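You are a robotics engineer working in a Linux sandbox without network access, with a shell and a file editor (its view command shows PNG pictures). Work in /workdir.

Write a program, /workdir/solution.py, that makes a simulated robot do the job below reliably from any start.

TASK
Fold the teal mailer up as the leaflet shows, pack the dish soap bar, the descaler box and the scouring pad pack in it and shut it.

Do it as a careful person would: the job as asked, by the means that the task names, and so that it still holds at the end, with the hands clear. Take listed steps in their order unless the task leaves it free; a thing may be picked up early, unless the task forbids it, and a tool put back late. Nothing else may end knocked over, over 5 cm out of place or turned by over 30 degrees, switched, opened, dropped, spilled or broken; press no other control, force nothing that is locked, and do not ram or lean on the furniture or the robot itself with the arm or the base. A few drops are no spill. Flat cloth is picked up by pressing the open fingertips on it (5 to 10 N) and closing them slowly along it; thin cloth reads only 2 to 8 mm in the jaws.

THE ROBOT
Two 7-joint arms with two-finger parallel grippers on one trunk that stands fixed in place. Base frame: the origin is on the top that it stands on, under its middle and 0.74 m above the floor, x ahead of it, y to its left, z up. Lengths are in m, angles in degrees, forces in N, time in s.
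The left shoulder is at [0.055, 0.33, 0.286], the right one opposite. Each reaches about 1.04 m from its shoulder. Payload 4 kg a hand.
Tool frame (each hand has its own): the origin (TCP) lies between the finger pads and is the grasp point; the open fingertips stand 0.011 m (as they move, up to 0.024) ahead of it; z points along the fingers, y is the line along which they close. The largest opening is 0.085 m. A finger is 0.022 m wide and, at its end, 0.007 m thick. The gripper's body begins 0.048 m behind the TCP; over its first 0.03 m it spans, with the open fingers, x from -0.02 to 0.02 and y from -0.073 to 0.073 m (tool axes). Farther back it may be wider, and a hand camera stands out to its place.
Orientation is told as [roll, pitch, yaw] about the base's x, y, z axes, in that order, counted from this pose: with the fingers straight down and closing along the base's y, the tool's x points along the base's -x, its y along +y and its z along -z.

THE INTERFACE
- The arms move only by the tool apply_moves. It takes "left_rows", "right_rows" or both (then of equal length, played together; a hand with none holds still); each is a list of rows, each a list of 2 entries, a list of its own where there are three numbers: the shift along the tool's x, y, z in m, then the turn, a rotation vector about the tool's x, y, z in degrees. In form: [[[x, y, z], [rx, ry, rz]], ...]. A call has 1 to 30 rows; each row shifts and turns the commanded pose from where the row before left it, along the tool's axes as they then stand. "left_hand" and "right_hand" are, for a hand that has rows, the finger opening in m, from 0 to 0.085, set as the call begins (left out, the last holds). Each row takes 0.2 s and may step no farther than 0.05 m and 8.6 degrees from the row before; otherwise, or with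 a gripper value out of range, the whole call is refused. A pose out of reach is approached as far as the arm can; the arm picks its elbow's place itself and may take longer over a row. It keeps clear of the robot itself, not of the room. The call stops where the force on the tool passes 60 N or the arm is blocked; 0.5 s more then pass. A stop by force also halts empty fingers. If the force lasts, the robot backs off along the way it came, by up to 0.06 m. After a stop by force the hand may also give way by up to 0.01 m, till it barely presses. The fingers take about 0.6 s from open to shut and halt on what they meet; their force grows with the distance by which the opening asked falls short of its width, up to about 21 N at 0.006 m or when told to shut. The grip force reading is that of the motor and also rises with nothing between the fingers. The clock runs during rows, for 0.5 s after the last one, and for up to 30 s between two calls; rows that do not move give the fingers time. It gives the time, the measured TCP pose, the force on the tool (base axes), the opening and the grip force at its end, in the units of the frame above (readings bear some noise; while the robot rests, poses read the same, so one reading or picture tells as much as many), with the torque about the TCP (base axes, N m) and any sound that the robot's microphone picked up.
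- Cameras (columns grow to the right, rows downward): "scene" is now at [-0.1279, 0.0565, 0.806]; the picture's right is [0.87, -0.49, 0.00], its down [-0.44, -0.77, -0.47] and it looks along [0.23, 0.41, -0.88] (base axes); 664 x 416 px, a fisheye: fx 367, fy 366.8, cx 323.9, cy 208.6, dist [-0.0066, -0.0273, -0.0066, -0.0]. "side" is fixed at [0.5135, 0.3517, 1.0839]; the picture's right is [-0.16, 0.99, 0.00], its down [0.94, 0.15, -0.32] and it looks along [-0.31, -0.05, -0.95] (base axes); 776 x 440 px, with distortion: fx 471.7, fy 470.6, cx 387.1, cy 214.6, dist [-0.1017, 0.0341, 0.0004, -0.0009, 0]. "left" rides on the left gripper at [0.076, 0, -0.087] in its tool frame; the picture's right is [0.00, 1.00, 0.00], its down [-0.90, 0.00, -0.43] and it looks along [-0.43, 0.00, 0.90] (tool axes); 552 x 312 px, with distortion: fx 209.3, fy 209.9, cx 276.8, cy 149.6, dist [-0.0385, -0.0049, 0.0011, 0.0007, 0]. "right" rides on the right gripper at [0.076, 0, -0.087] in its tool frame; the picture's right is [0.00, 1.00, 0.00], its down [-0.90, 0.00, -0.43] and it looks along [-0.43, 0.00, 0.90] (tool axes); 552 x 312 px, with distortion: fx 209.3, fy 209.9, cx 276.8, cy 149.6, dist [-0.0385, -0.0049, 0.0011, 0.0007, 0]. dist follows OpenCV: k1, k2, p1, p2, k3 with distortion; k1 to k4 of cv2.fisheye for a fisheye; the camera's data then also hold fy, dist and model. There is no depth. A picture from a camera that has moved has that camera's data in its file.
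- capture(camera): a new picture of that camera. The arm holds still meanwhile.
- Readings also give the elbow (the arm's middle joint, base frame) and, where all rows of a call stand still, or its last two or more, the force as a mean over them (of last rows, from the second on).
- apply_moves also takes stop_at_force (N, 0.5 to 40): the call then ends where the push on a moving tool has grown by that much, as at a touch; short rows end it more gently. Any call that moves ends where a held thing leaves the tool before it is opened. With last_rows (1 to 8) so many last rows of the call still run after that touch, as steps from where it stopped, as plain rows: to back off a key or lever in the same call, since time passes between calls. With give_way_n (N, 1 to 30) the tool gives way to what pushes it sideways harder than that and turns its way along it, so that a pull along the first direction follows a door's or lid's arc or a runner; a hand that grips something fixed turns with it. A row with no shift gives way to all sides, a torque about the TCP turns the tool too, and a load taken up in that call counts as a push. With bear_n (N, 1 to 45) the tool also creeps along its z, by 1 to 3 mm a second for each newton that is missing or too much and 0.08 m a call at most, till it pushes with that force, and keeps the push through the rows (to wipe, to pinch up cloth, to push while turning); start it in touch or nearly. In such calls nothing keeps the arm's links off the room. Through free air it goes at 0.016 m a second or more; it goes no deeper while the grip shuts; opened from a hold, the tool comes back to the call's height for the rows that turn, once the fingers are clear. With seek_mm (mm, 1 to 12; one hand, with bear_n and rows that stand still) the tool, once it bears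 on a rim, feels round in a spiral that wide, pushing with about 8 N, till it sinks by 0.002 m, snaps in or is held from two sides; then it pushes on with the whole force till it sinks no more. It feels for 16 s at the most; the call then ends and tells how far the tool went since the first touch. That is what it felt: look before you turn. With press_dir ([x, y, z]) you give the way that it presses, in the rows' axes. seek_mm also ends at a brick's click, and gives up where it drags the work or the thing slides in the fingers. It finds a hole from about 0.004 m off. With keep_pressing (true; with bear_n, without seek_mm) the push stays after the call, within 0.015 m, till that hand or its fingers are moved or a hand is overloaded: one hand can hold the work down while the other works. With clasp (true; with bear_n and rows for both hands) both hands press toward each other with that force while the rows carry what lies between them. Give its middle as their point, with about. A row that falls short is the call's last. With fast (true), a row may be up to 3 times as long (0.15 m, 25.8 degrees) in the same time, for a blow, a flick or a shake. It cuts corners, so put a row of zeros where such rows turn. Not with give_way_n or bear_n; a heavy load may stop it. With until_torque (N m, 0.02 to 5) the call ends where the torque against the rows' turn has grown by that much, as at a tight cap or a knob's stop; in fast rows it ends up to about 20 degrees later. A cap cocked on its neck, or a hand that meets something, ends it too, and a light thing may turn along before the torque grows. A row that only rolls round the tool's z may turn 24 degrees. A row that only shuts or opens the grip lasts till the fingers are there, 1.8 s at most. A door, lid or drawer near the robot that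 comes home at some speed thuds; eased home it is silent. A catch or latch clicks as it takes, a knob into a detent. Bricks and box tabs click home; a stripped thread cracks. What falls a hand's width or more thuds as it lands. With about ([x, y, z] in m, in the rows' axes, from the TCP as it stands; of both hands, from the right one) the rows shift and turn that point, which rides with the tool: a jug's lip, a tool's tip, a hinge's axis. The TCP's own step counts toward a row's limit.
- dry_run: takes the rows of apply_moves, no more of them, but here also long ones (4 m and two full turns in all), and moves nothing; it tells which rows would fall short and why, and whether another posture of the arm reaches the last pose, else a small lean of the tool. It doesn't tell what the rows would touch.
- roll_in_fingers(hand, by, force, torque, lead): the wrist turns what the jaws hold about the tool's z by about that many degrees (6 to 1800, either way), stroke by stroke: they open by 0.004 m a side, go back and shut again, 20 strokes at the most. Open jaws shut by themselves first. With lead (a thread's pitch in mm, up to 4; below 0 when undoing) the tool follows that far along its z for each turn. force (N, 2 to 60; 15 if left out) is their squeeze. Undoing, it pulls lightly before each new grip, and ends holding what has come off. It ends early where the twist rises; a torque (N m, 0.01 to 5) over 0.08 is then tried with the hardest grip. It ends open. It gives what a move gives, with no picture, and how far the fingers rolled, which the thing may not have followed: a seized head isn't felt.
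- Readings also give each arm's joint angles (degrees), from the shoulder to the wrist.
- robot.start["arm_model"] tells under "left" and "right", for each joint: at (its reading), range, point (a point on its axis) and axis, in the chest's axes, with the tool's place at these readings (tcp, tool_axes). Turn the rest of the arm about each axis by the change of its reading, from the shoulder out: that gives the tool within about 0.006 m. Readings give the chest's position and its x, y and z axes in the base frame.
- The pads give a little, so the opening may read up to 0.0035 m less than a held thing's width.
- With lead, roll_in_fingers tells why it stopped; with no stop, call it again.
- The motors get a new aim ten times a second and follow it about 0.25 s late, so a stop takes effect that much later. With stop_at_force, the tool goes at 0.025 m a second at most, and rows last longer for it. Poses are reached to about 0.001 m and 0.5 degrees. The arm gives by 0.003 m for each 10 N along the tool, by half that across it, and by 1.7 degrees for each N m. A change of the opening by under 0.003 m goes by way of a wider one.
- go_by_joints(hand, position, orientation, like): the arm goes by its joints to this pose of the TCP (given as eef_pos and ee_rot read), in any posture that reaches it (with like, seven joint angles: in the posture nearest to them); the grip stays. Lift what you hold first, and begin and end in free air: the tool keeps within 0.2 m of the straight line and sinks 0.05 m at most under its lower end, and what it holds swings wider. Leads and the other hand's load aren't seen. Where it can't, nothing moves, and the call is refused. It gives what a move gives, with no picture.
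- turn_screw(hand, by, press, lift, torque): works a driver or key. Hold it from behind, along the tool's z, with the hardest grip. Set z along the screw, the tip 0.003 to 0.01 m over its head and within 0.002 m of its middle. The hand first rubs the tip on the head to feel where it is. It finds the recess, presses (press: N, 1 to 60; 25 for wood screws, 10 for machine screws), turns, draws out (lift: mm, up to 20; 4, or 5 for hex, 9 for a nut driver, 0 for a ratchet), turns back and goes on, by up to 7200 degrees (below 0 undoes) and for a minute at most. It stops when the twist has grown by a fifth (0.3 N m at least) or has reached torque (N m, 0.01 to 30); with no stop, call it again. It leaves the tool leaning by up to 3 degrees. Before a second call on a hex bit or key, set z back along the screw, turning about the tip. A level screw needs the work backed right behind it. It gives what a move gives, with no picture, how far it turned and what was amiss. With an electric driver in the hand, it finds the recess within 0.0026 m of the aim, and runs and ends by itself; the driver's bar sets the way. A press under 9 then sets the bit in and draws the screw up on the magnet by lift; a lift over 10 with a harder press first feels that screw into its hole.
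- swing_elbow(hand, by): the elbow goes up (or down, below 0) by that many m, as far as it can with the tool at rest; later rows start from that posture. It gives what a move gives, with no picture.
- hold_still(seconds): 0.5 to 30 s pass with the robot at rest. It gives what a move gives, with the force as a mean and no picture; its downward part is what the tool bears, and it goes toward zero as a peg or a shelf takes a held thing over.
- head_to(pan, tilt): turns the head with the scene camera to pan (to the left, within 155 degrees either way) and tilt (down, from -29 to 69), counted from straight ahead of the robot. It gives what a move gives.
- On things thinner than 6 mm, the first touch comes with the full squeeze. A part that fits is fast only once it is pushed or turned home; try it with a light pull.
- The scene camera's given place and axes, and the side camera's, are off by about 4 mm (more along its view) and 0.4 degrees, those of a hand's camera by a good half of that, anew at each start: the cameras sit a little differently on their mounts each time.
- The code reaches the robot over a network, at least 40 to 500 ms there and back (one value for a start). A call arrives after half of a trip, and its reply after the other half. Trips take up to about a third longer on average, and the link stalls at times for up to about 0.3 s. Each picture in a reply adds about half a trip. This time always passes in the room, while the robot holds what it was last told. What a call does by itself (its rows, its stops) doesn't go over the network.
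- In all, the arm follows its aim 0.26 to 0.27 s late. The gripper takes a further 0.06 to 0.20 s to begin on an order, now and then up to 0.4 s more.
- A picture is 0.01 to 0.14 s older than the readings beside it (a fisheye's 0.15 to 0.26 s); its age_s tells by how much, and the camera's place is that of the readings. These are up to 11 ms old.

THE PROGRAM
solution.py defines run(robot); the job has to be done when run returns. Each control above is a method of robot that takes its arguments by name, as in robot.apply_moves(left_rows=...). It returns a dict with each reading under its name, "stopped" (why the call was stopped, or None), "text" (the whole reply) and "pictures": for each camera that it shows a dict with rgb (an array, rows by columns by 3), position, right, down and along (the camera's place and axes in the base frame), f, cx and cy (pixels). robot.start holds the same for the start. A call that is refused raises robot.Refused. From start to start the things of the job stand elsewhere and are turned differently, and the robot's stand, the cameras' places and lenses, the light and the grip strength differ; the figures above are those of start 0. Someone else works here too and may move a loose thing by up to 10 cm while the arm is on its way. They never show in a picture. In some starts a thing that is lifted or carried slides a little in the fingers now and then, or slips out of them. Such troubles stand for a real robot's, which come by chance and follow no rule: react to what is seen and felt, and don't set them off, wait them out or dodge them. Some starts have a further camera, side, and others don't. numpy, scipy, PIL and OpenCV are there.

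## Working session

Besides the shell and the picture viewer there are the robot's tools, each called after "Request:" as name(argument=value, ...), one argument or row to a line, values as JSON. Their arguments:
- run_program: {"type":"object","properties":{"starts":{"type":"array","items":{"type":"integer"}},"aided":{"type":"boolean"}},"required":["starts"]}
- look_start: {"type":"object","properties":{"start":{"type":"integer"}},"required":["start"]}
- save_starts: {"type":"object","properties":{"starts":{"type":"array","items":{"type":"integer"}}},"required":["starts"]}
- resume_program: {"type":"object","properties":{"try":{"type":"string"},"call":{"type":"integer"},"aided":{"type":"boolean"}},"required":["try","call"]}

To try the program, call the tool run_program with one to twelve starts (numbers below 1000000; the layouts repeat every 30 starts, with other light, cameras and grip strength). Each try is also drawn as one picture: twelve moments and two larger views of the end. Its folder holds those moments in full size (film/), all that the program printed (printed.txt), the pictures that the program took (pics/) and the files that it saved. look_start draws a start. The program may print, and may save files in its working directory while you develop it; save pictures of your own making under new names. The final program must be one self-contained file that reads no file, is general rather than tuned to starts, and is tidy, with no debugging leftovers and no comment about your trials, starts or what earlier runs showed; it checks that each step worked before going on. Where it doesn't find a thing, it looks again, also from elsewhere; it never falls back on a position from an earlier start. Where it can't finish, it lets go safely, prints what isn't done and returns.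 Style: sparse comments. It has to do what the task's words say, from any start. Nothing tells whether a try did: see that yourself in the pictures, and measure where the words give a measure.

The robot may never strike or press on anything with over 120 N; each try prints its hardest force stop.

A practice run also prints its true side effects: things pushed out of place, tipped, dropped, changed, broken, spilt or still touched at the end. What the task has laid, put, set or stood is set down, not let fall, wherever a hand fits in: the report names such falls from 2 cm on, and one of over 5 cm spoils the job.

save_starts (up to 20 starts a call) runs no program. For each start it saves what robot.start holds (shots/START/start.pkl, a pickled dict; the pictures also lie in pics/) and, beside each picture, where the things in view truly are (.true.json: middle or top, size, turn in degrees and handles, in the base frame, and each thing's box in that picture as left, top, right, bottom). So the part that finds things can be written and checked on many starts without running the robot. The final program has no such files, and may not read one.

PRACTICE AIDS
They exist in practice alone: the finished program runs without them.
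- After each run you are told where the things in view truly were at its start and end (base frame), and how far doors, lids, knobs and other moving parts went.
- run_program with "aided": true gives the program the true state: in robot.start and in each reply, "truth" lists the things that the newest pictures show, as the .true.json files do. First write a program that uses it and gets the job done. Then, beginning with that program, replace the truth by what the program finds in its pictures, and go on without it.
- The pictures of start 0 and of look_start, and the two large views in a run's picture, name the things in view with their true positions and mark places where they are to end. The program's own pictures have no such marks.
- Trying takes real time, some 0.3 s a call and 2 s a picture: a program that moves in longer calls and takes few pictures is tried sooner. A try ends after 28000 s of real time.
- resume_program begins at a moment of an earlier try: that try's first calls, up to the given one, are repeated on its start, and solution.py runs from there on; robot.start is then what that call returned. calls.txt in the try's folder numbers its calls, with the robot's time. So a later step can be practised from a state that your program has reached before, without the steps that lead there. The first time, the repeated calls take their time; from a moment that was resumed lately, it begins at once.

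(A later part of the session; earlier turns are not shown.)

```bash
cd /workdir && tail -c 700 src/c_steps.py; echo ------; cat src/b_plan.py
```

```text
.do("folding a wing in", lambda: self.fold_wing(s), lambda folds: folds["wing", s] > 75,
                    {("wing", s): 94}, {("wing", s): 45}, {("wing", s): 0})
        for name in GOODS:
            self.do(f"packing the {name}", lambda: self.pack(name), lambda folds: name in self.packed)
        self.do("shutting the lid", self.shut, lambda folds: folds["lid"] > 85 and folds["tuck"] > 75,
                *({"back": 86 + lid / 20, "lid": lid, "tuck": tuck} for lid, tuck in ((92, 87), (62, 106), (46, 62), (22, 74), (-55, 71))))


def run(robot):
    job = Job(robot)
    if not job.manages(job.work):
        job.free_hands()
        print(f"Not done: {job.doing} and the steps after it.")
------


# ---------------------------------------------------------------- where to work

HOMES = {"left": hand_at((420, 280, 330)), "right": hand_at((420, -300, 330))}
LOOKOUTS = np.array([(0.1, 0.4, 0), (0.1, 0.1, 0), (0.1, -0.3, 0), (-0.05, 0.5, 0), (-0.05, 0.2, 0), (-0.05, -0.2, 0), (0.3, 0, 0)])
BEHIND_POSTS = np.array([(0, 0.42, 0), (-0.03, 0.24, 0), (-0.05, -0.1, 0), (0.2, 0.2, 0)])
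HANDLES = np.array([hand_at((u, -52.5, 38), (lean, 0), camera)
                    for u, lean in ((-45, -28), (-45, 0), (45, 0), (45, 28)) for camera in (0, 180)])
GRIPS = [(hand, hold) for hand in HANDS for hold in HANDLES]
MOVES = [(axis, way) for axis in (1, 2, 3) for way in (1, -1)]
REGRIP = 25
Plan = namedtuple("Plan", "cost hand picks hold legs", defaults=[None] * 4)


def pointing(points, leans=(18, 36), step=45):
    leans = [(0, 0)] + [(lean * cos(a), lean * sin(a)) for lean in leans for a in range(0, 360, step)]
    choices = [(point, lean, camera) for point in points for lean in leans for camera in range(0, 360, 90)]
    return hand_at(*map(np.array, zip(*choices)))


def pressing(points, shapes):
    """Ways to hold the mailer down on one of these points, clear of it in all these shapes."""
    holds, swept = pointing(points), np.vstack([Mailer(ORIGIN, folds).cloud() for folds in shapes])
    return holds[clearance_to_points(apply(holds, HAND[:, :3]), swept) > 0.008]


def thinned(path, count=7):
    return path[np.union1d(np.linspace(0, len(path) - 1, count).round().astype(int), path[:, 2, 3].argmin())]


def cramped(room):
    return np.where(room > 0, 2500 * np.maximum(0.025 - room, 0), np.inf)


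def spread(cost, toll):
    """Least cost of sliding the mailer to each place of a grid, for each hand and grip."""
    while True:
        nearer = np.min([np.roll(cost, way, axis) for axis, way in MOVES], 0)
        better = np.minimum(cost, np.minimum(nearer, cost.min(0) + REGRIP) + toll)
        if (better == cost).all():
            return cost
        cost = better


def legs_to(cost, node):
    """The cheapest way to a node as (grip, cells) legs."""
    legs = [(node[0], [node[1:]])]
    while True:
        nearer = min((tuple((node + way * np.eye(4, dtype=int)[axis]) % cost.shape) for axis, way in MOVES),
                     key=cost.__getitem__)
        regripped = (cost[(slice(None), *node[1:])].argmin(), *node[1:])
        if min(cost[nearer], cost[regripped] + REGRIP) >= cost[node]:
            return [leg for leg in legs if len(leg[1]) > 1]
        node = nearer if cost[nearer] <= cost[regripped] + REGRIP else regripped
        if node[0] != legs[0][0]:
            legs.insert(0, (node[0], []))
        legs[0][1].insert(0, node[1:])


class Bench(Watch):
    """Brings the mailer and the hands into place for a look or a step."""

    def __init__(self, robot):
        super().__init__(robot)
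        self.holder = self.hold = self.wanted = None
        self.doing, self.worker, self.cleared, self.failed = "looking round", "right", set(), []

    def manages(self, act, *args):
        try:
            act(*args)
        except Trouble as trouble:
            print(f"{self.doing}: {trouble}")
            return False
        return True

    def clutter(self, but=None):
        return np.vstack([self.walls] + [thing.cloud() for name, thing in self.things.items() if name != but])

    def obstacles(self, but=None):
        return np.vstack([self.clutter(but), self.mailer.cloud()])

    def make_way(self, hand, spheres):
        """Takes an idle arm clear of these spheres."""
        arms, points = self.arms, self.obstacles()
        if clearance(arms.spheres(hand)[:, :3], spheres) > 0.075:
            return
        side = np.sign(SHOULDER[hand][1])
        spots = np.array([(x, side * y, z) for x in (250, 350, 450, 550) for y in range(50, 700, 100) for z in (250, 380)])
        poses = hand_at(spots, (0, 0), heading(spots / 1000 - SHOULDER[hand]))[:, None]
        centres, room = (x[:, 0] for x in arm_shape(hand, poses))
        gaps = np.min([clearance(centres, np.vstack([spheres, arms.spheres(other(hand))])),
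                       clearance_to_points(centres, points)], 0)
        merit = np.minimum(gaps, 0.15) - 0.1 * norm(poses[:, 0, :3, 3] - arms.pose(hand)[:3, 3])
        arms.travel(hand, poses[np.argmax(np.where(room > 0.02, merit, -9))], points)

    def look_at(self, hand, point, distance=0.25, merit=lambda poses: 0):
        """Points a hand's camera at a point, and gets the free arms out of the head's line of sight."""
        arms, points = self.arms, self.obstacles()
        poses = (frame(point) @ pointing([ORIGIN], (18, 35, 50)) @ frame([0, 0, -distance]))[:, None]
        sight = np.linspace([*point, 0.12], [-0.1, 0, 0.8, 0], 12)
        if self.holder is None:
            self.manages(self.make_way, other(hand), sight)
        centres, room = (x[:, 0] for x in arms.shape(hand, poses))
        room = np.min([room, clearance(centres, arms.spheres(other(hand))) - 0.02, clearance_to_points(centres, points) - 0.03], 0)
        cost = cramped(room) - 600 * np.minimum(clearance(centres, sight), 0.04) + np.abs(posture(hand, poses)[:, 0] - arms.joints(hand)).max(-1) / 4
        poses, cost = poses[room > 0], cost[room > 0]
        for path in poses[np.argsort(cost - merit(poses[:, 0]))[:3]]:
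            if self.manages(arms.travel, hand, path, points):
                return

    def stand_back(self, hand, outcomes=()):
        """Looks at the mailer from where the first outcome differs from the others."""
        def contrast(poses):
            view, counts = self.view(hand), []
            for view.pose in poses @ np.linalg.inv(self.arms.pose(hand)) @ view.pose:
                free = ~view.discs(hiding_spheres(self.arms, None, [other(hand)]))
                first, *others = (view.draw(self.mailer.bent(folds).faces(view.eye)) & free for folds in outcomes)
                counts.append([np.count_nonzero((first ^ image)[:len(image) // 2]) for image in others])
            return np.array([100 * np.mean(np.minimum(count, 500) / 500) for count in counts])

        self.look_at(hand, self.mailer.at(0, 30, 40), 0.25, *[contrast][:len(outcomes)])

    def calibrate(self):
        """Looks at the flat blank from several sides to learn how the cameras sit."""
        def novelty(poses):
            return np.min([90 * norm(poses[:, :3, 0] - pose[:3, 0]) for pose in taken], 0)

        for _ in range(3):
            self.see(views=[self.view("scene")])
            before, views = self.mailer, [self.view(camera) for camera in CAMERAS]
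            for hand in HANDS:
                taken = [self.arms.pose(hand)]
                for distance in (0.3, 0.17, 0.27):
                    self.look_at(hand, before.at(0, 40, 0), distance, novelty)
                    taken.append(self.arms.pose(hand))
                    views.append(self.view(hand))
            views.append(self.view("scene"))
            self.see(views=views[-1:])
            if self.mailer.distance(before.place) < 0.005:
                break
        self.mounts = fit_mounts(self.mailer, self.mailer_masks(views))

    def accounts_for(self, name, views):
        if name == self.wanted and name not in self.things:
            if evidence(self.stack(name), self.thing_masks(name, self.mailer.at(0, 0, 0), views)) > 0.3:
                self.packed.append(name)
        if name not in self.packed and self.find(name, views) and name == self.wanted:
            if (np.abs(self.mailer.local(self.things[name].frame[:3, 3])[:2]) < (80, 45)).all():
                del self.things[name]
                self.packed.append(name)
        return name in self.packed or name in self.things

    def survey(self, outcomes=(), needed=GOODS, first=()):
        """Finds the mailer and the loose things, from further places if need be."""
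        views = self.views_of(self.mailer.cloud(above=-1))
        for point in [*first, *apply(self.table.frame, LOOKOUTS), *BEHIND_POSTS]:
            if self.manages(self.see, outcomes, views):
                if {name for name in SIZES if name in self.packed or self.accounts_for(name, views)} >= needed.keys():
                    return
            self.manages(self.let_go)
            hand = HANDS[int(point[1] < 0)]
            self.look_at(hand, point)
            views = [self.view("scene"), self.view(hand), *views[:6]]
        raise Trouble("not everything can be found")

    def take_stock(self):
        self.robot.head_to(pan=0, tilt=69)
        self.manages(self.find_table)
        for hand in sorted(HANDS, key=lambda hand: abs(self.arms.pose(hand)[1, 3])):
            self.manages(self.arms.travel, hand, [HOMES[hand]], self.walls)
        self.find_table()
        self.survey()
        self.calibrate()
        self.find_table()
        if not self.manages(self.survey, (), SIZES):
            self.survey()

    def come(self, hand, path, grip=0):
        if self.holder == hand:
            self.let_go()
        if self.holder is None:
            on_the_way = arm_at(hand, np.linspace(self.arms.joints(hand), posture(hand, path)[0], 4)[1:3])
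            self.make_way(other(hand), as_spheres(np.vstack([on_the_way, arm_shape(hand, thinned(path))[0]])).reshape(-1, 4))
        self.worker = hand
        self.arms.travel(hand, path, self.obstacles(), grip)

    def see(self, *terms, **more):
        """A hand at the front wall tells better than the pictures where that is."""
        super().see(*terms, **more)
        if self.holder and self.hold[1, 3] < -0.04:
            pose = self.arms.pose(self.holder) @ np.linalg.inv(self.hold)
            felt = self.mailer.moved((*pose[:2, 3], heading(pose[:, 0])))
            felt = felt.shifted(felt.local(self.mailer.at(0, 0, 0))[0], 0)
            if felt.distance(self.mailer.place) < 0.02:
                self.mailer = felt
            if norm((self.mailer.frame - pose)[:3, 3]) > 0.012:
                self.hold = np.linalg.inv(self.mailer.frame) @ self.arms.pose(self.holder)

    def confirm(self):
        expected = self.mailer
        self.see()
        if self.mailer.distance(expected.place) > 0.03:
            raise Trouble("the mailer is not where it was")

    def reach(self, hand, path, grip=0):
        """Brings a hand to the start of a path in the mailer's frame."""
        self.come(hand, self.mailer.frame @ path, grip)
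        self.confirm()
        self.arms.approach(hand, self.mailer.frame @ path[0], grip)

    def trace(self, hand, path, *pace, **options):
        return self.arms.follow(hand, self.mailer.frame @ path, *pace, **options)

    def release(self, hand):
        arms = self.arms
        if arms.holds(hand):
            if arms.opening(hand) > 0.03:
                self.manages(arms.feel, hand, -arms.aim[hand][2, 3] * UP, 3, 0.004)
            arms.ease(hand)
            arms.wait(hand, 3, np.clip(arms.opening(hand) + 0.015, 0.04, 0.085))
            arms.back_off(hand, 0.062)
        arms.leave(hand, self.obstacles())

    def let_go(self):
        hand, self.holder, self.hold = self.holder, None, None
        if hand:
            self.release(hand)
            folds = self.mailer.folds
            if folds["front"] == 90 and max(folds["side", 1], folds["side", -1]) < 80:
                self.mailer = self.mailer.bent({"front": 84})

    def grip_card(self, hand):
        self.arms.wait(hand, 4, 0)
        if not 0.0015 < self.arms.opening(hand) < 0.006:
            raise Trouble("the fingers did not get hold of the card")

    def reseat(self, hand):
        self.arms.wait(hand, 2, 0.008)
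        self.grip_card(hand)

    def pinch(self, hand, path, aside=(0, 0, 0)):
        """Takes hold of card from its edge; aside is where that edge may be off the grip's plane."""
        above = frame(aside) @ path[0] @ frame([[0, 0, -0.058], [0, 0, -0.015]])
        self.reach(hand, np.vstack([above, path]), 0.075)
        self.trace(hand, [above[1], path[0]])
        self.grip_card(hand)

    def take_handle(self, hand, hold, places):
        if self.holder != hand or not np.allclose(self.hold, hold):
            self.let_go()
            self.pinch(hand, np.linalg.inv(self.mailer.frame) @ lying(places) @ hold, (0, -0.011, 0))
            self.holder, self.hold = hand, hold
            self.mailer = self.mailer.bent({"front": 90}, 0)

    def hold_down(self, hand, hold):
        self.let_go()
        self.reach(hand, frame([0.008 * UP]) @ hold)
        self.holder, self.hold = hand, hold
        self.arms.wait(hand, 10, bear_n=30, keep_pressing=True, press_dir=(-hold[2, :3]).tolist())
        if self.arms.force(hand)[2] < 15:
            raise Trouble("the hand does not bear on the mailer")

    def brace(self, hand, hold):
        """Sets a fingertip against the front wall, and pushes a little to be sure of the touch."""
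        self.reach(hand, frame([[0, -0.02, 0], ORIGIN]) @ hold)
        self.mailer = self.mailer.shifted(0, 5)
        self.trace(hand, [hold] * 2, 0.003)
        self.holder, self.hold = hand, hold

    def carry(self, hand, hold, places):
        places = vec(*places.T[:2], np.unwrap(places[:, 2], period=360))
        places = np.vstack([places[:1]] * 2 + [places] + [places[-1:]] * 2).repeat(3, 0)
        places = np.vstack([places[0], uniform_filter1d(places, 9, axis=0)[5:-4]])
        if self.holder != hand:
            self.let_go()
        some = places[np.linspace(0, len(places) - 1, 12).astype(int)]
        swept = np.vstack([self.mailer.moved(place).cloud()[::3] for place in some])
        self.make_way(other(hand), np.vstack([as_spheres(arm_shape(hand, lying(some) @ hold)[0]).reshape(-1, 4), vec(*swept.T, 0)]))
        self.take_handle(hand, hold, places)
        self.arms.follow(hand, lying(places) @ hold, 0.02, 8)
        self.mailer = self.mailer.moved(places[-1])
        self.reseat(hand)

    def drag(self, place):
        """Slides the flat blank under a fingertip. It follows only in part."""
        arms, way = self.arms, (place - self.mailer.place) * [1, 1, 0]
        way = unit(way) * min(1.4 * norm(way), 0.11)
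        holds = frame(-0.02 * unit(way) @ self.mailer.axes) @ pointing([(0, 20, 11)])
        paths = frame([0 * way, way]) @ self.mailer.frame @ holds[:, None]
        cost = np.array([cramped(arm_shape(hand, paths)[1].min(-1)) + 20 * holds[:, 2, 2] for hand in HANDS])
        h, i = np.unravel_index(cost.argmin(), cost.shape)
        self.let_go()
        self.reach(HANDS[h], holds[i][None])
        arms.wait(HANDS[h], 8, bear_n=15, press_dir=(-holds[i, 2, :3]).tolist())
        arms.shift(HANDS[h], way, 0.004, bear_n=15, press_dir=(-holds[i, 2, :3]).tolist())
        self.stand_back(HANDS[h])
        self.see()

    def room_at(self, places, shapes=({},)):
        """How far the mailer, in these shapes, would be from the robot's posts, the table's edge and each other thing."""
        own = np.vstack([self.mailer.bent(folds).moved(ORIGIN).cloud(above=-1) for folds in shapes])
        into = np.linalg.inv(lying(places))

        def gap(own, points):
            return cKDTree(own * [1, 1, 0]).query(apply(into, points[points[:, 2] < 0.01]), distance_upper_bound=0.1)[0].min(-1, initial=0.1)

        return np.array([gap(own[own[:, 2] > 0.008], POSTS) - 0.065, self.footing(places, 70, (10, 45)), gap(own, self.walls) - 0.015]
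                        + [gap(own[own[:, 2] < 0.06], thing.cloud()) - 0.012 for thing in self.things.values()])

    def footing(self, places, u, vs):
        return self.on_table(apply(lying(places), np.array([(s * u, v, 0) for s in (1, -1) for v in vs]) / 1000)).min(-1)

    def free_places(self):
        """A grid of places through the present one, and how much room the mailer has in each."""
        (x, y, yaw), pitch = self.mailer.place, 0.025 - 0.001 * len(self.failed)
        xs, ys = (at + pitch * np.arange(min((low - at) // pitch, -2), max((high - at) // pitch, 2) + 1)
                  for at, low, high in ((x, 0.1, 0.5), (y, -0.48, 0.15)))
        places = vec(*np.meshgrid(xs, ys, yaw + np.linspace(0, 360, 30 + len(self.failed), False), indexing="ij"))
        here = (np.abs(xs - x).argmin(), np.abs(ys - y).argmin(), 0)
        room = self.room_at(places)
        escape = 0.008 - 0.2 * self.mailer.distance(places)
        room = np.min([np.maximum(gap, np.minimum(gap - gap[here] + escape, 0.005)) for gap in room], 0)
        room[[0, -1]] = room[:, [0, -1]] = -1
        return places, room, here

    def sliding_costs(self, flat):
        places, room, here = self.free_places()
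        cost, toll = np.full((2, len(GRIPS)) + room.shape, np.inf, np.float32)
        for i, (hand, hold) in enumerate(GRIPS):
            held = self.holder == hand and np.allclose(self.hold, hold)
            if not held and abs(hold[0, 2]) > 0.1 and 30 < self.mailer.folds["side", np.sign(hold[0, 3])] < 78:
                continue
            if flat:
                cost[i][here], toll[i, ..., 0] = REGRIP, 1 + cramped(room[..., 0]) / 20
                continue
            spare = self.arms.shape(hand, self.mailer.frame @ hold @ frame([-0.058 * UP, ORIGIN]))[1].min()
            cost[i][here] = 0 if held else REGRIP + np.interp(spare, [-0.1, 0, 0.015], [2000, 80, 0])
            poses = (lying(places[room > 0]) @ hold)[:, None]
            q = posture(hand, poses)
            spare = np.where((np.abs(q[..., 4]) < 120) & (q[..., 5] > 15), self.arms.shape(hand, poses)[1], -1)[:, 0]
            toll[i][room > 0] = 1 + cramped(np.minimum(spare, room[room > 0])) / 20
        return places, spread(cost, toll), here

    def arm_along(self, hand, path):
        """As arm_shape, but the fingertips may sink below the table's top only beyond its front edge."""
        centres, room = self.arms.shape(hand, path)
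        tips = path[..., :3, 3] + TIP * path[..., :3, 2]
        return centres, np.where(tips[..., 2] < -0.004, np.minimum(room, 2 * (self.beyond(tips) - 0.022)), room)

    def plan(self, stages, holds=None, shapes=({},), suits=None, hands=HANDS, flat=False):
        """Finds where a hand can follow one path of each stage while the other has one of the holds.

        The shapes are the folds that the mailer goes through.
        """
        places, cost, here = self.sliding_costs(flat)
        fits = np.isfinite(cost.min(0)) & (suits(places) if suits else self.footing(places, 82, [-20]) > 0)
        fits[fits] = self.room_at(places[fits], shapes)[0] > 0
        cells, best, clutter = np.argwhere(fits), Plan(np.inf), self.clutter()
        if not len(cells):
            return best
        frames, fares = lying(places[tuple(cells.T)]), cost[(slice(None), *cells.T)] + 10 * (cells != here).any(-1)
        dislike = sum(25 * (mailer.distance(places[tuple(cells.T)]) < 0.05) for mailer in self.failed[1:])
        if holds is HANDLES:
            fares = [fares[[grip[0] != hand for grip in GRIPS]] for hand in hands]
        else:
            fares = [fares.min(0, keepdims=True) * (cells != here).any(-1)] * len(hands)
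        fares = np.array(fares) + dislike
        rough = [np.min([np.max([self.arm_along(hand, frames[:, None] @ thinned(path, 5))[1].min(-1) for path in stage], 0)
                         for stage in stages], 0) for hand in hands]
        bounds = np.min(fares, 1) + cramped(np.array(rough))
        for h, c in zip(*np.unravel_index(np.argsort(bounds, None)[:1500], bounds.shape)):
            if bounds[h, c] >= best.cost - 3:
                break
            hand, cell = hands[h], tuple(cells[c])
            arms = [[self.arm_along(hand, frames[c] @ path) for path in stage] for stage in stages]
            picks = [np.argmax([min(spare.min(), 0.025) for _, spare in stage]) for stage in arms]
            centres, spare = map(np.concatenate, zip(*(stage[i] for stage, i in zip(arms, picks))))
            totals = fares[h][:, c] + cramped(min(spare.min(), clearance_to_points(centres, clutter).min() + 0.005))
            if holds is not None and totals.min() < best.cost:
                holding, spare = (x[:, 0] for x in arm_shape(other(hand), (frames[c] @ holds)[:, None]))
                spare = [spare, clearance(holding, as_spheres(centres[::2]).reshape(-1, 4)), clearance_to_points(holding, clutter),
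                         self.on_table(holding[:, 0]) + np.where(holds[:, 2, 3] > 0.04, 1, -0.01)]
                totals = totals + cramped(np.min(spare, 0)) + 20 * (1 + holds[:, 2, 2])
            if totals.min() < best.cost:
                i = totals.argmin()
                grip = HANDS.index(other(hand)) * len(HANDLES) + i if holds is HANDLES else cost[(slice(None), *cell)].argmin()
                legs = [(*GRIPS[g], places[tuple(np.transpose(leg))]) for g, leg in legs_to(cost, (grip, *cell))]
                best = Plan(totals[i], hand, picks, None if holds is None else holds[i], legs)
        return best

    def set_up(self, stages, holds=None, *terms, flat=False, **more):
        """Slides the mailer as planned. Tells the working hand, the number of its path in each stage, and the other's hold."""
        for _ in range(8):
            plan = self.plan(stages, holds, *terms, flat=flat, **more)
            if plan.cost == np.inf:
                raise NoRoom("no place where the hands can do the step")
            if not (flat and plan.legs):
                break
            self.drag(plan.legs[-1][2][-1])
        else:
            raise Trouble("the blank does not follow the finger")
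        for leg in plan.legs:
            self.carry(*leg)
        if holds is HANDLES:
            self.take_handle(other(plan.hand), plan.hold, [self.mailer.place])
        return plan.hand, plan.picks, plan.hold

    def haul_path(self, hand, starts, ends, but):
        """The lowest good way for a held thing from one of these poses to its partner, and that pair's number."""
        points, t = self.obstacles(but), np.linspace(0, 1, 25)[:, None]
        low, shunned = points[len(self.walls):], self.things.get("nut", Thing((9, 9, 0), ORIGIN)).place[:2]
        vias = vec(*np.meshgrid(np.arange(0.1, 0.75, 0.1), np.arange(-0.4, 0.65, 0.1)), 0).reshape(-1, 1, 3)
        ways = []
        for i, (a, b) in enumerate(zip(starts, ends)):
            line = (1 - t) ** 2 * a[:3, 3] + 2 * t * (1 - t) * vias + t ** 2 * b[:3, 3]
            below = np.where(norm(line[..., None, :2] - low[:, :2]) < 0.095, low[:, 2], 0).max(-1, initial=0)
            line[..., 2] = a[2, 3] + below + 0.015
            paths = frame(line, a[:3, :3] @ rot(turn_between(a, b) * t))
            centres, room = arm_shape(hand, paths)
            room = np.minimum(room, self.arms.shape(hand, b[None])[1])
            cost = (cramped(np.minimum(room, clearance_to_points(centres, points, 4)).min(-1)) + 300 * below.mean(-1)
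                    + 30 * norm(np.diff(line, axis=1)).sum(-1) + 600 * np.maximum(0.06 - self.on_table(line), 0).mean(-1)
                    + 1000 * np.maximum(0.14 - norm(line[..., :2] - shunned), 0).mean(-1))
            ways.append((cost.min() + 100 * (1 + a[2, 2]), i, np.array([a, *paths[cost.argmin()], b])))
        cost, i, path = min(ways, default=(np.inf, None, None))
        return (i, path) if cost < np.inf else (None, None)
```

```bash
cd /workdir && cat dev/e30.py; echo ----; awk '/== packing the scouring/,/== shutting/' runs/079_start146/log.txt | cut -c1-220 | head -50; echo; echo ------; awk '/== packing the scouring/,/== shutting/' runs/079_start128/log.txt | cut -c1-220 | head -50
```

```text
@guard
def run(J):
    if J.manages(J.work):print('DONE',J.arms.reading['time_s'])
    else:J.free_hands();print('NOT DONE')
----
== packing the scouring pad pack
rake r
aside sc 1 23 6
  see slr 0.04 e-1,0,-0 #753 t1483 L-0.1,0.1,0.3 R-0.0,0.1,0.1 M313,-404,43 
found sco -1 173 172 e2
set_up r 312 -404 43 [0] 0.098 None 1.1 s
held 14.0 [14.3 -0.3  8.6]
  see slr 0.04 e-1,1,-0 #770 t1518 L-0.9,-0.2,0.1 R-0.7,-0.0,0.3 M313,-404,43 
packing the scouring pad pack: the scouring pad pack does not go into the mailer
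  see sr 0.03 e-1,1,0 #793 t1565 L0.2,0.1,-0.4 R0.0,0.1,0.1 M313,-404,43 
found sco 0 176 170 e1
set_up r 311 -404 43 [0] 0.088 None 1.2 s
held 12.5 [12.3  0.4  7.7]
  see slr 0.04 e-1,0,-0 #810 t1599 L0.7,-1.0,0.1 R0.3,0.9,-0.4 M313,-404,43 
packing the scouring pad pack: the scouring pad pack does not go into the mailer
  see sr 0.03 e-0,1,0 #833 t1645 L0.2,0.1,0.2 R-0.1,-0.1,0.1 M313,-404,43 
found sco 1 177 169 e2
carry right 4 [ 0.313 -0.448 54.34 ]
  see slr 0.05 e0,-1,0 #840 t1655 L-0.1,-0.2,0.1 R-0.2,-0.3,0.4 M313,-404,43 
set_up r 313 -448 54 [0] 0.111 None 27.9 s
held 1.0 [2.1 0.9 7.9]
  see sr 0.02 e-3,1,0 #868 t1714 L0.6,0.6,0.5 R-0.0,-0.6,-0.2 M313,-448,54 
  see sr 0.04 e-0,1,0 #880 t1735 L0.2,-0.2,-0.0 R0.2,0.0,0.2 M313,-448,54 
== shutting the lid

------
== packing the scouring pad pack
set_up r 212 -101 -102 [0] 0.037 None 0.8 s
   >> stopped in row 30 (right hand): the held thing left the tool; the commanded pose is now the measured one
packing the scouring pad pack: stopped in row 30 (right hand): the held thing left the tool; the commanded pose is now the measured one
  see slr 0.06 e2,0,0 #782 t1400 L-0.2,0.0,0.0 R-0.0,0.2,-0.0 M210,-102,-101 
found sco 243 92 140 e1
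set_up l 210 -104 -101 [0] 0.07 None 0.9 s
held 19.5 [19.4 -0.1  4.7]
  see slr 0.04 e-0,0,-0 #803 t1436 L0.3,-0.1,0.2 R-1.1,-0.2,-0.4 M210,-102,-101 
packing the scouring pad pack: the scouring pad pack does not go into the mailer
  see slr 0.09 e0,1,0 #825 t1471 L0.1,0.3,0.2 R-0.2,0.0,0.1 M210,-102,-101 
found sco 243 92 136 e0
set_up l 211 -102 -101 [0] 0.07 None 0.8 s
held 19.5 [20.7  0.   9. ]
  see slr 0.04 e-0,1,0 #841 t1497 L0.3,0.5,-0.6 R1.4,-0.0,0.4 M210,-102,-101 
packing the scouring pad pack: the scouring pad pack does not go into the mailer
  see slr 0.09 e1,0,0 #864 t1535 L0.1,-0.0,0.2 R0.1,0.1,-0.1 M210,-102,-101 
found sco 245 93 136 e1
carry left 4 [  0.21   -0.081 237.546]
  see slr 0.03 e0,2,-0 #871 t1545 L0.1,0.4,0.1 R-0.2,-0.1,0.1 M210,-102,-101 
set_up l 210 -81 -122 [0] 0.045 None 27.9 s
held 2.5 [2.5 0.1 9. ]
  see slr 0.04 e-1,1,-1 #898 t1594 L0.8,-0.1,1.0 R0.1,0.3,0.7 M211,-80,-122 
  see slr 0.03 e-2,2,-0 #913 t1617 L0.2,-0.1,-0.1 R-0.1,-0.3,-0.2 M211,-80,-122 
lost scouring pad pack
  see srslr 0.03 e-2,2,-0 #918 t1624 L0.2,-0.1,-0.2 R0.1,-0.1,-0.3 M211,-80,-122 
== shutting the lid
```

```bash
cd /workdir && cat dev/aid.py; ls runs/079_start146 | head -20; sed -n 1,3p runs/079_start146/calls.txt | cut -c1-200
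```

```text
import builtins, time, pickle
np.set_printoptions(suppress=True,legacy='1.25')
def print(*a):
    with open('log.txt','a') as f: builtins.print(*a,file=f)
NAMES={'front wall':'front','back wall':'back','lid':'lid','tuck flap':'tuck'}
for s_,w_ in((1,'right'),(-1,'left')):
    for a_,b_ in(('front ear',)*2,('back ear',)*2,('lid wing','wing'),('outer wall','side'),('wall top','top'),('inner wall','inner')): NAMES[w_+' '+a_]=(b_,s_)
short=lambda n:n[:2] if isinstance(n,str) else ''.join(w[0] for w in n[0].split())+'+-'[n[1]<0]
class Spy:
    def __init__(s,r):
        s._r=r;s.start=r.start;s.Refused=r.Refused;s.T={};s.fresh=set();s.note(r.start);s.n=0;pickle.dump({a:b for a,b in r.start.items() if a!='pictures'},open('start.pkl','wb'))
    def note(s,o):
        t=o.get('truth') or [];t=t['things'] if isinstance(t,dict) else t
        s.fresh={x['name'] for x in t};s.T.update({x['name']:x for x in t})
    def __getattr__(s,k):
        def f(**kw):
            try:o=getattr(s._r,k)(**kw)
            except s.Refused as e:
                print('   REFUSED',k,str(e)[:100],np.round(kw.get('like',[])));raise
            s.note(o);s.n+=1
            if k!='capture':pickle.dump({a:b for a,b in o.items() if a not in('pictures','truth')},open('readings.pkl','ab'))
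            for l in o['text'].split('\n'):
                if k!='capture' and not l.startswith(('left_','right_','time_s','chest','head','stops so far','hardest press','left joints','right joints')) and 'as at a touch' not in l and not('stop_at_force' in kw and l.startswith('stopped')):print('   >>',l[:150])
            return o
        return f
    def mailer(s):
        m=s.T['teal mailer'];return Mailer([*m['centre'][:2],m['yaw']],{n:s.T['teal mailer '+k]['now'] for k,n in NAMES.items() if 'teal mailer '+k in s.T})
def show(A,tag,*cams):
    r=A.robot;fresh=set(r.fresh)
    for c in cams: r.capture(camera=c);fresh|=r.fresh
    if 'teal mailer' not in r.T: return print(tag,A.reading['time_s'])
    pickle.dump(r.T,open('truth.pkl','ab'));m=r.mailer();t=r.T['teal mailer'];f=lambda h:','.join(f'{x:.1f}' for x in m.axes.T@A.force(h))
    now={short(n):round(m.folds[n]) for k,n in NAMES.items() if 'teal mailer '+k in r.T}
    ch=' '.join(f'{k}={v}' for k,v in now.items() if abs(v-show.old.get(k,0))>1)
    show.old.update({k:v for k,v in now.items() if abs(v-show.old.get(k,0))>1})
    print(tag,f"#{r.n} t{A.reading['time_s']:.0f} L{f('left')} R{f('right')} M{m.place[0]*1e3:.0f},{m.place[1]*1e3:.0f},{m.place[2]:.0f}"+(f" tilt{t['tilt']}" if t['tilt'] else ''),ch)
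    return m
show.old={}
def joints(A,h): print(h,np.round(A.joints(h)),np.round(posture(h,A.pose(h)[None])[0]))
def room(h,path): print('room',h,np.round(arm_shape(h,np.array(path))[1],3))
def guard(f):
    def run(robot):
        try:f(Aided(Spy(robot)))
        except Exception as e:
            import traceback;print('DONE') if isinstance(e,SystemError) else print(repr(e),[(x.name,x.lineno) for x in traceback.extract_tb(e.__traceback__)][1:])
    return run
def truth_things(r):return {k.replace('union ',''):Thing([*t['centre'][:2],t.get('yaw',0)],t['size']) for k,t in r.T.items() if k in GOODS or k=='union nut'}
def off(m,t):return np.r_[(m.place-t.place)[:2]@t.frame[:2,:2]*1e3,wrap(m.place[2]-t.place[2])]
def record(s,tag,views,**more):
    if s.fake:return
    V=[dict(camera=v.camera,picture=dict(v.picture,rgb=cv2.imencode('.png',v.picture['rgb'])[1]),reading=v.reading) for v in views]
    pickle.dump(dict(tag=tag,n=s.robot.n,doing=s.doing,views=V,truth=s.robot.T,**more,**s.state()),open('looks.pkl','ab'))
class Aided(Job):
    skip=until=None
    def __init__(s,r):
        Job.__init__(s,r);s.fake=type(r._r).__name__=='Fake'
    def state(s):
        return dict(mailer=(s.mailer.place,s.mailer.folds,s.mailer.expected),mounts=s.mounts,table=s.table.place,things={k:t.place for k,t in s.things.items()},packed=list(s.packed),holder=s.holder,hold=s.hold,worker=s.worker,wanted=s.wanted,asked=dict(s.arms.asked))
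    def restore(s,d):
        s.mailer=Mailer(*d['mailer']);s.table=Thing(d['table'],TABLE);s.walls=apply(s.table.frame,WALLS);s.things={k:Thing(p,SIZES[k]) for k,p in d['things'].items()};s.arms.asked=d['asked']
        for k in('mounts','packed','holder','hold','worker','wanted'):setattr(s,k,d[k])
    def note(s,tag,*cams):
        fake(s.arms,s.mailer);return show(s.arms,tag,*cams[:bool(s.robot.T)])
    def view(s,c):
        if s.fake:return View(c,s.robot._r.picture(c),np.eye(4),hiding_spheres(s.arms,c))
        v=Job.view(s,c);v.reading={a:b for a,b in s.arms.reading.items() if a not in('pictures','truth','text')};return v
    def see(s,outcomes=(),views=None,carried=()):
        if s.fake:return
        views=views or s.views_of(s.mailer.cloud(above=-1));record(s,'see',views,outcomes=outcomes)
        Job.see(s,outcomes,views,carried);m=s.mailer;tag='  see '+''.join(v.camera[0] for v in views)+' %.2f'%mismatch(m,s.mailer_masks(views,carried))
        if outcomes:tag=tag[1:]+' {'+' '.join('%s=%.0f'%(short(k),m.folds[k]) for k in outcomes[0])+'}'
        if 'teal mailer' in s.robot.T:show(s.arms,tag+' e%.0f,%.0f,%.0f'%tuple(off(m,s.robot.mailer())))
        else:print(tag,'#%d t%.0f M%.0f,%.0f,%.0f'%(s.robot.n,s.arms.reading['time_s'],*m.place*[1e3,1e3,1]))
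    def find(s,name,views):
        if s.fake:
            if name not in s.things:s.packed.append(name)
            return name in s.things
        last=s.things.get(name)
        if len(views)==2 and name==s.wanted:record(s,'thing',views,name=name)
        ok=Job.find(s,name,views);t=truth_things(s.robot).get(name)
        if not ok:print('lost',name)
        elif not last or norm(off(s.things[name],last)[:2])>15:print('found',name[:3],*np.round(s.things[name].place*[1e3,1e3,1]).astype(int),'e%.0f'%norm(off(s.things[name],t)[:2]) if t else '')
        return ok
    def see_held(s,hand,name,hold):
        if s.fake:return hold,None
        h,g=Job.see_held(s,hand,name,hold);print('held %.1f'%(1e3*(h-hold)[0,3]),np.round(1e3*apply(np.linalg.inv(g.frame),[s.robot.T[name]['centre']])[0],1) if name in s.robot.T else '');return h,g
    def mailer_masks(s,views,carried=()):
        if len(views)==10:record(s,'calib',views)
        return Job.mailer_masks(s,views,carried)
    def calibrate(s):
        Job.calibrate(s)
        if s.fake:s.mounts=dict.fromkeys(CAMERAS,np.eye(4))
    def find_table(s):
        n=truth_things(s.robot).get('nut')
        if n:n=n.place[:2];d=unit([1,-1 if min(abs(n[0]-x) for x in(.31,.36,.41))>.002 else 0]);t=Thing([*(n-d*.275-np.array([-d[1],d[0]])*.235),heading(d)],TABLE)
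        if s.fake:s.table=t;s.walls=apply(t.frame,WALLS);s.mailer=s.robot.mailer();s.things=truth_things(s.robot);return
        Job.find_table(s);print('table',np.round(off(s.table,t),1) if n is not None else s.table.place)
    def do(s,what,*a):
        if s.skip and not what.startswith(s.skip):return
        s.skip=None
        if s.until and what.startswith(s.until):raise SystemError('DONE')
        print('==',what);Job.do(s,what,*a)
    def awkwardness(s,k):
        c=0 if s.skip else Job.awkwardness(s,k);print(round(c));return c
    def drag(s,place):
        p=s.mailer.place;Job.drag(s,place)
        if s.fake:s.mailer=s.mailer.moved(p+(place-p)*min(.95,.075/norm(place-p)))
        print('drag',np.round(place,3),np.round(s.mailer.place,3))
    def move_aside(s,name):
        Job.move_aside(s,name);print('aside',name[:2],*np.round(s.things[name].place*[100,100,1]).astype(int))
    def rake(s,name):
        Job.rake(s,name);t=s.things[name]
        if s.fake:
            tip=apply(s.arms.aim[s.worker],[[0,0,TIP]])[0];w=(tip-t.place)*[1,1,0];L=lying(t.place)[:3,:3];w=w+unit(w)*(np.abs(unit(w)@L)@t.size/2+.007);s.things[name]=Thing(t.place+w,t.size)
        print('rake',s.worker[0])
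    def set_up(s,*a,**k):
        t=time.time();r=Job.set_up(s,*a,**k);h,way,hold=r;T=s.mailer.frame
        print('set_up',h[0],*np.round(s.mailer.place*[1e3,1e3,1]).astype(int),way,min(round(s.arm_along(h,T@p[i])[1].min(),3) for p,i in zip(a[0],way)),None if hold is None else (np.round(hold[:3,3]*1e3),np.round(-hold[:2,2],2),round(heading(hold[:,0]))),round(time.time()-t,1),'s');return r
    def carry(s,h,hold,places):
        print('carry',h,len(places),np.round(places[-1],3));Job.carry(s,h,hold,places)
def fake(A,m):
    if type(A.robot._r).__name__=='Fake':
        A.robot._r.r['truth']=[dict(name='teal mailer',centre=[*m.place[:2],0],yaw=m.place[2],tilt=0)]+[dict(name='teal mailer '+k,now=m.folds[n]) for k,n in NAMES.items()]
def seed(A,folds):
    for k,n in NAMES.items():
        if n in folds: A.robot.T.setdefault('teal mailer '+k,dict(name='teal mailer '+k,now=folds[n]))
calls.txt
film
film.png
log.txt
looks.pkl
pics
printed.txt
readings.pkl
solution.py
start.pkl
truth.pkl
1 1.3 s head_to
2 1.6 s capture
3 3.9 s apply_moves
```

```bash
cd /workdir && cat dev/pp.py dev/rd.py; python dev/rd.py 128 l 1415 1472 | cut -c1-170; ls runs/079_start128/pics | awk -F_ '$1>=0' | tail -75 | head -40 | tr '\n' ' '; sed -n 795,812p runs/079_start128/calls.txt
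```

```text
# dev/pp.py START cols n1 n2 ... : sheet of the program's pictures (by number) ; f<k> for film frames
import sys;sys.path.insert(0,'/workdir/dev');a=sys.argv[1:]
from data import *
d=sorted(glob.glob('/workdir/runs/*_start'+a[0]))[-1]
F=[f for n in a[2:] for f in sorted(glob.glob(d+'/pics/%03d_*.png'%int(n)))]
print([f.split('/')[-1] for f in F]);sheet([(255*(cv2.imread(f)[...,::-1]/255.)**.7).astype(np.uint8) for f in F],int(a[1]),1300//int(a[1]))
# dev/rd.py START l|r a b : fingertip in the mailer frame (as of the nearest earlier look) for times a..b of the newest run of that start
import sys;sys.path.insert(0,'/workdir/dev');a=sys.argv[1:]
from data import *
d=sorted(glob.glob('/workdir/runs/*_start'+a[0]))[-1]
h={'l':'left','r':'right'}[a[1]];R=many(d+'/readings.pkl');L=[(l['views'][0]['reading']['time_s'],true(l) if l['truth'] else Mailer(*l['mailer'])) for l in many(d+'/looks.pkl')]
for r in R:
    if not float(a[2])<=r['time_s']<=float(a[3]):continue
    M=[m for t,m in L if t<=max(r['time_s'],L[0][0])][-1]
    Q=Rotation.from_euler('xyz',r[h+'_ee_rot'],degrees=True).as_matrix()@DOWNWARD
    print(round(r['time_s']),*np.round(M.local(r[h+'_eef_pos']+Q[:,2]*TIP),1),'| g',round(r[h+'_gripper_width']*1000,1),'F',*np.round(r[h+'_wrist_force']@M.axes,1),(r['stopped'] or '')[11:18])
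1416 -276.9 95.3 235.4 | g 0.0 F 0.2 0.9 0.1 
1418 -213.1 8.5 102.8 | g 0.0 F -0.9 0.8 0.6 
1419 -213.3 8.7 103.1 | g 0.0 F 0.1 0.2 0.3 
1421 -193.2 0.5 81.0 | g 65.7 F 0.6 -0.1 -0.5 
1423 -196.7 -3.7 30.2 | g 65.7 F 0.6 1.0 0.1 
1425 -199.2 -7.6 1.8 | g 65.7 F 0.2 0.4 0.6 
1427 -198.9 -7.5 2.2 | g 47.3 F -0.2 -1.1 -0.1 
1428 -199.2 -8.0 13.7 | g 47.3 F 0.3 0.9 -0.2 
1435 -32.8 -16.3 143.5 | g 47.3 F 0.3 0.1 -0.3 
1436 2.2 2.3 109.7 | g 47.3 F 0.3 -0.1 0.2 
1439 -1.0 -16.1 86.7 | g 47.3 F -0.7 -0.2 -0.8 
1441 -0.3 -16.4 80.3 | g 47.3 F -1.6 0.2 0.4 row 4 (
1442 0.0 -19.5 87.6 | g 47.3 F -0.9 -0.2 -0.3 
1443 -0.7 -19.5 80.6 | g 47.3 F -0.6 -0.3 0.5 row 4 (
1445 0.7 -12.1 87.7 | g 47.3 F -0.0 0.2 -0.3 
1446 1.3 -12.6 80.4 | g 47.3 F 0.4 -0.4 0.2 row 4 (
1447 0.1 -22.5 86.8 | g 47.3 F -1.1 0.4 0.8 
1449 -0.1 -22.1 80.1 | g 47.3 F 0.3 -0.4 0.1 row 4 (
1450 -0.3 -10.0 87.0 | g 47.3 F -0.1 0.6 0.2 
1452 -0.9 -9.7 80.5 | g 47.3 F 0.0 -0.7 0.5 row 4 (
1458 -198.1 -7.0 14.9 | g 47.3 F -1.3 0.3 0.7 
1460 -197.8 -7.4 5.7 | g 47.3 F -0.4 -0.2 0.2 row 5 (
1462 -197.7 -7.4 5.6 | g 62.0 F 0.3 0.1 -0.5 
1463 -194.7 0.2 68.0 | g 62.0 F -0.0 0.1 -0.1 
1464 -226.0 9.3 98.2 | g 62.0 F -0.3 0.0 0.2 
1466 -226.0 9.3 98.2 | g 62.0 F -0.3 -1.2 0.2 
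1467 -226.0 9.3 98.1 | g 0.0 F -0.3 -0.5 -0.2 
1470 -119.2 110.8 245.0 | g 0.0 F 0.2 -0.6 -0.6 
1471 -119.0 110.5 244.8 | g 0.0 F -0.4 -0.3 -1.0 
834_left.png 835_right.json 835_right.png 855_scene.json 855_scene.png 856_left.json 856_left.png 857_right.json 857_right.png 862_scene.json 862_scene.png 863_left.json 863_left.png 870_left.json 870_left.png 871_scene.json 871_scene.png 872_left.json 872_left.png 873_right.json 873_right.png 894_scene.json 894_scene.png 895_left.json 895_left.png 896_right.json 896_right.png 901_scene.json 901_scene.png 902_left.json 902_left.png 903_right.json 903_right.png 919_scene.json 919_scene.png 920_left.json 920_left.png 927_left.json 927_left.png 928_scene.json 795 1425.2 s apply_moves
796 1427.1 s apply_moves
797 1428.0 s apply_moves
798 1434.8 s apply_moves
799 1436.2 s apply_moves
800 1436.4 s capture
801 1436.8 s capture
802 1437.1 s capture
803 1437.4 s capture
804 1439.3 s apply_moves
805 1440.8 s apply_moves
806 1442.0 s apply_moves
807 1443.4 s apply_moves
808 1444.6 s apply_moves
809 1446.2 s apply_moves
810 1447.4 s apply_moves
811 1448.8 s apply_moves
812 1450.2 s apply_moves
```

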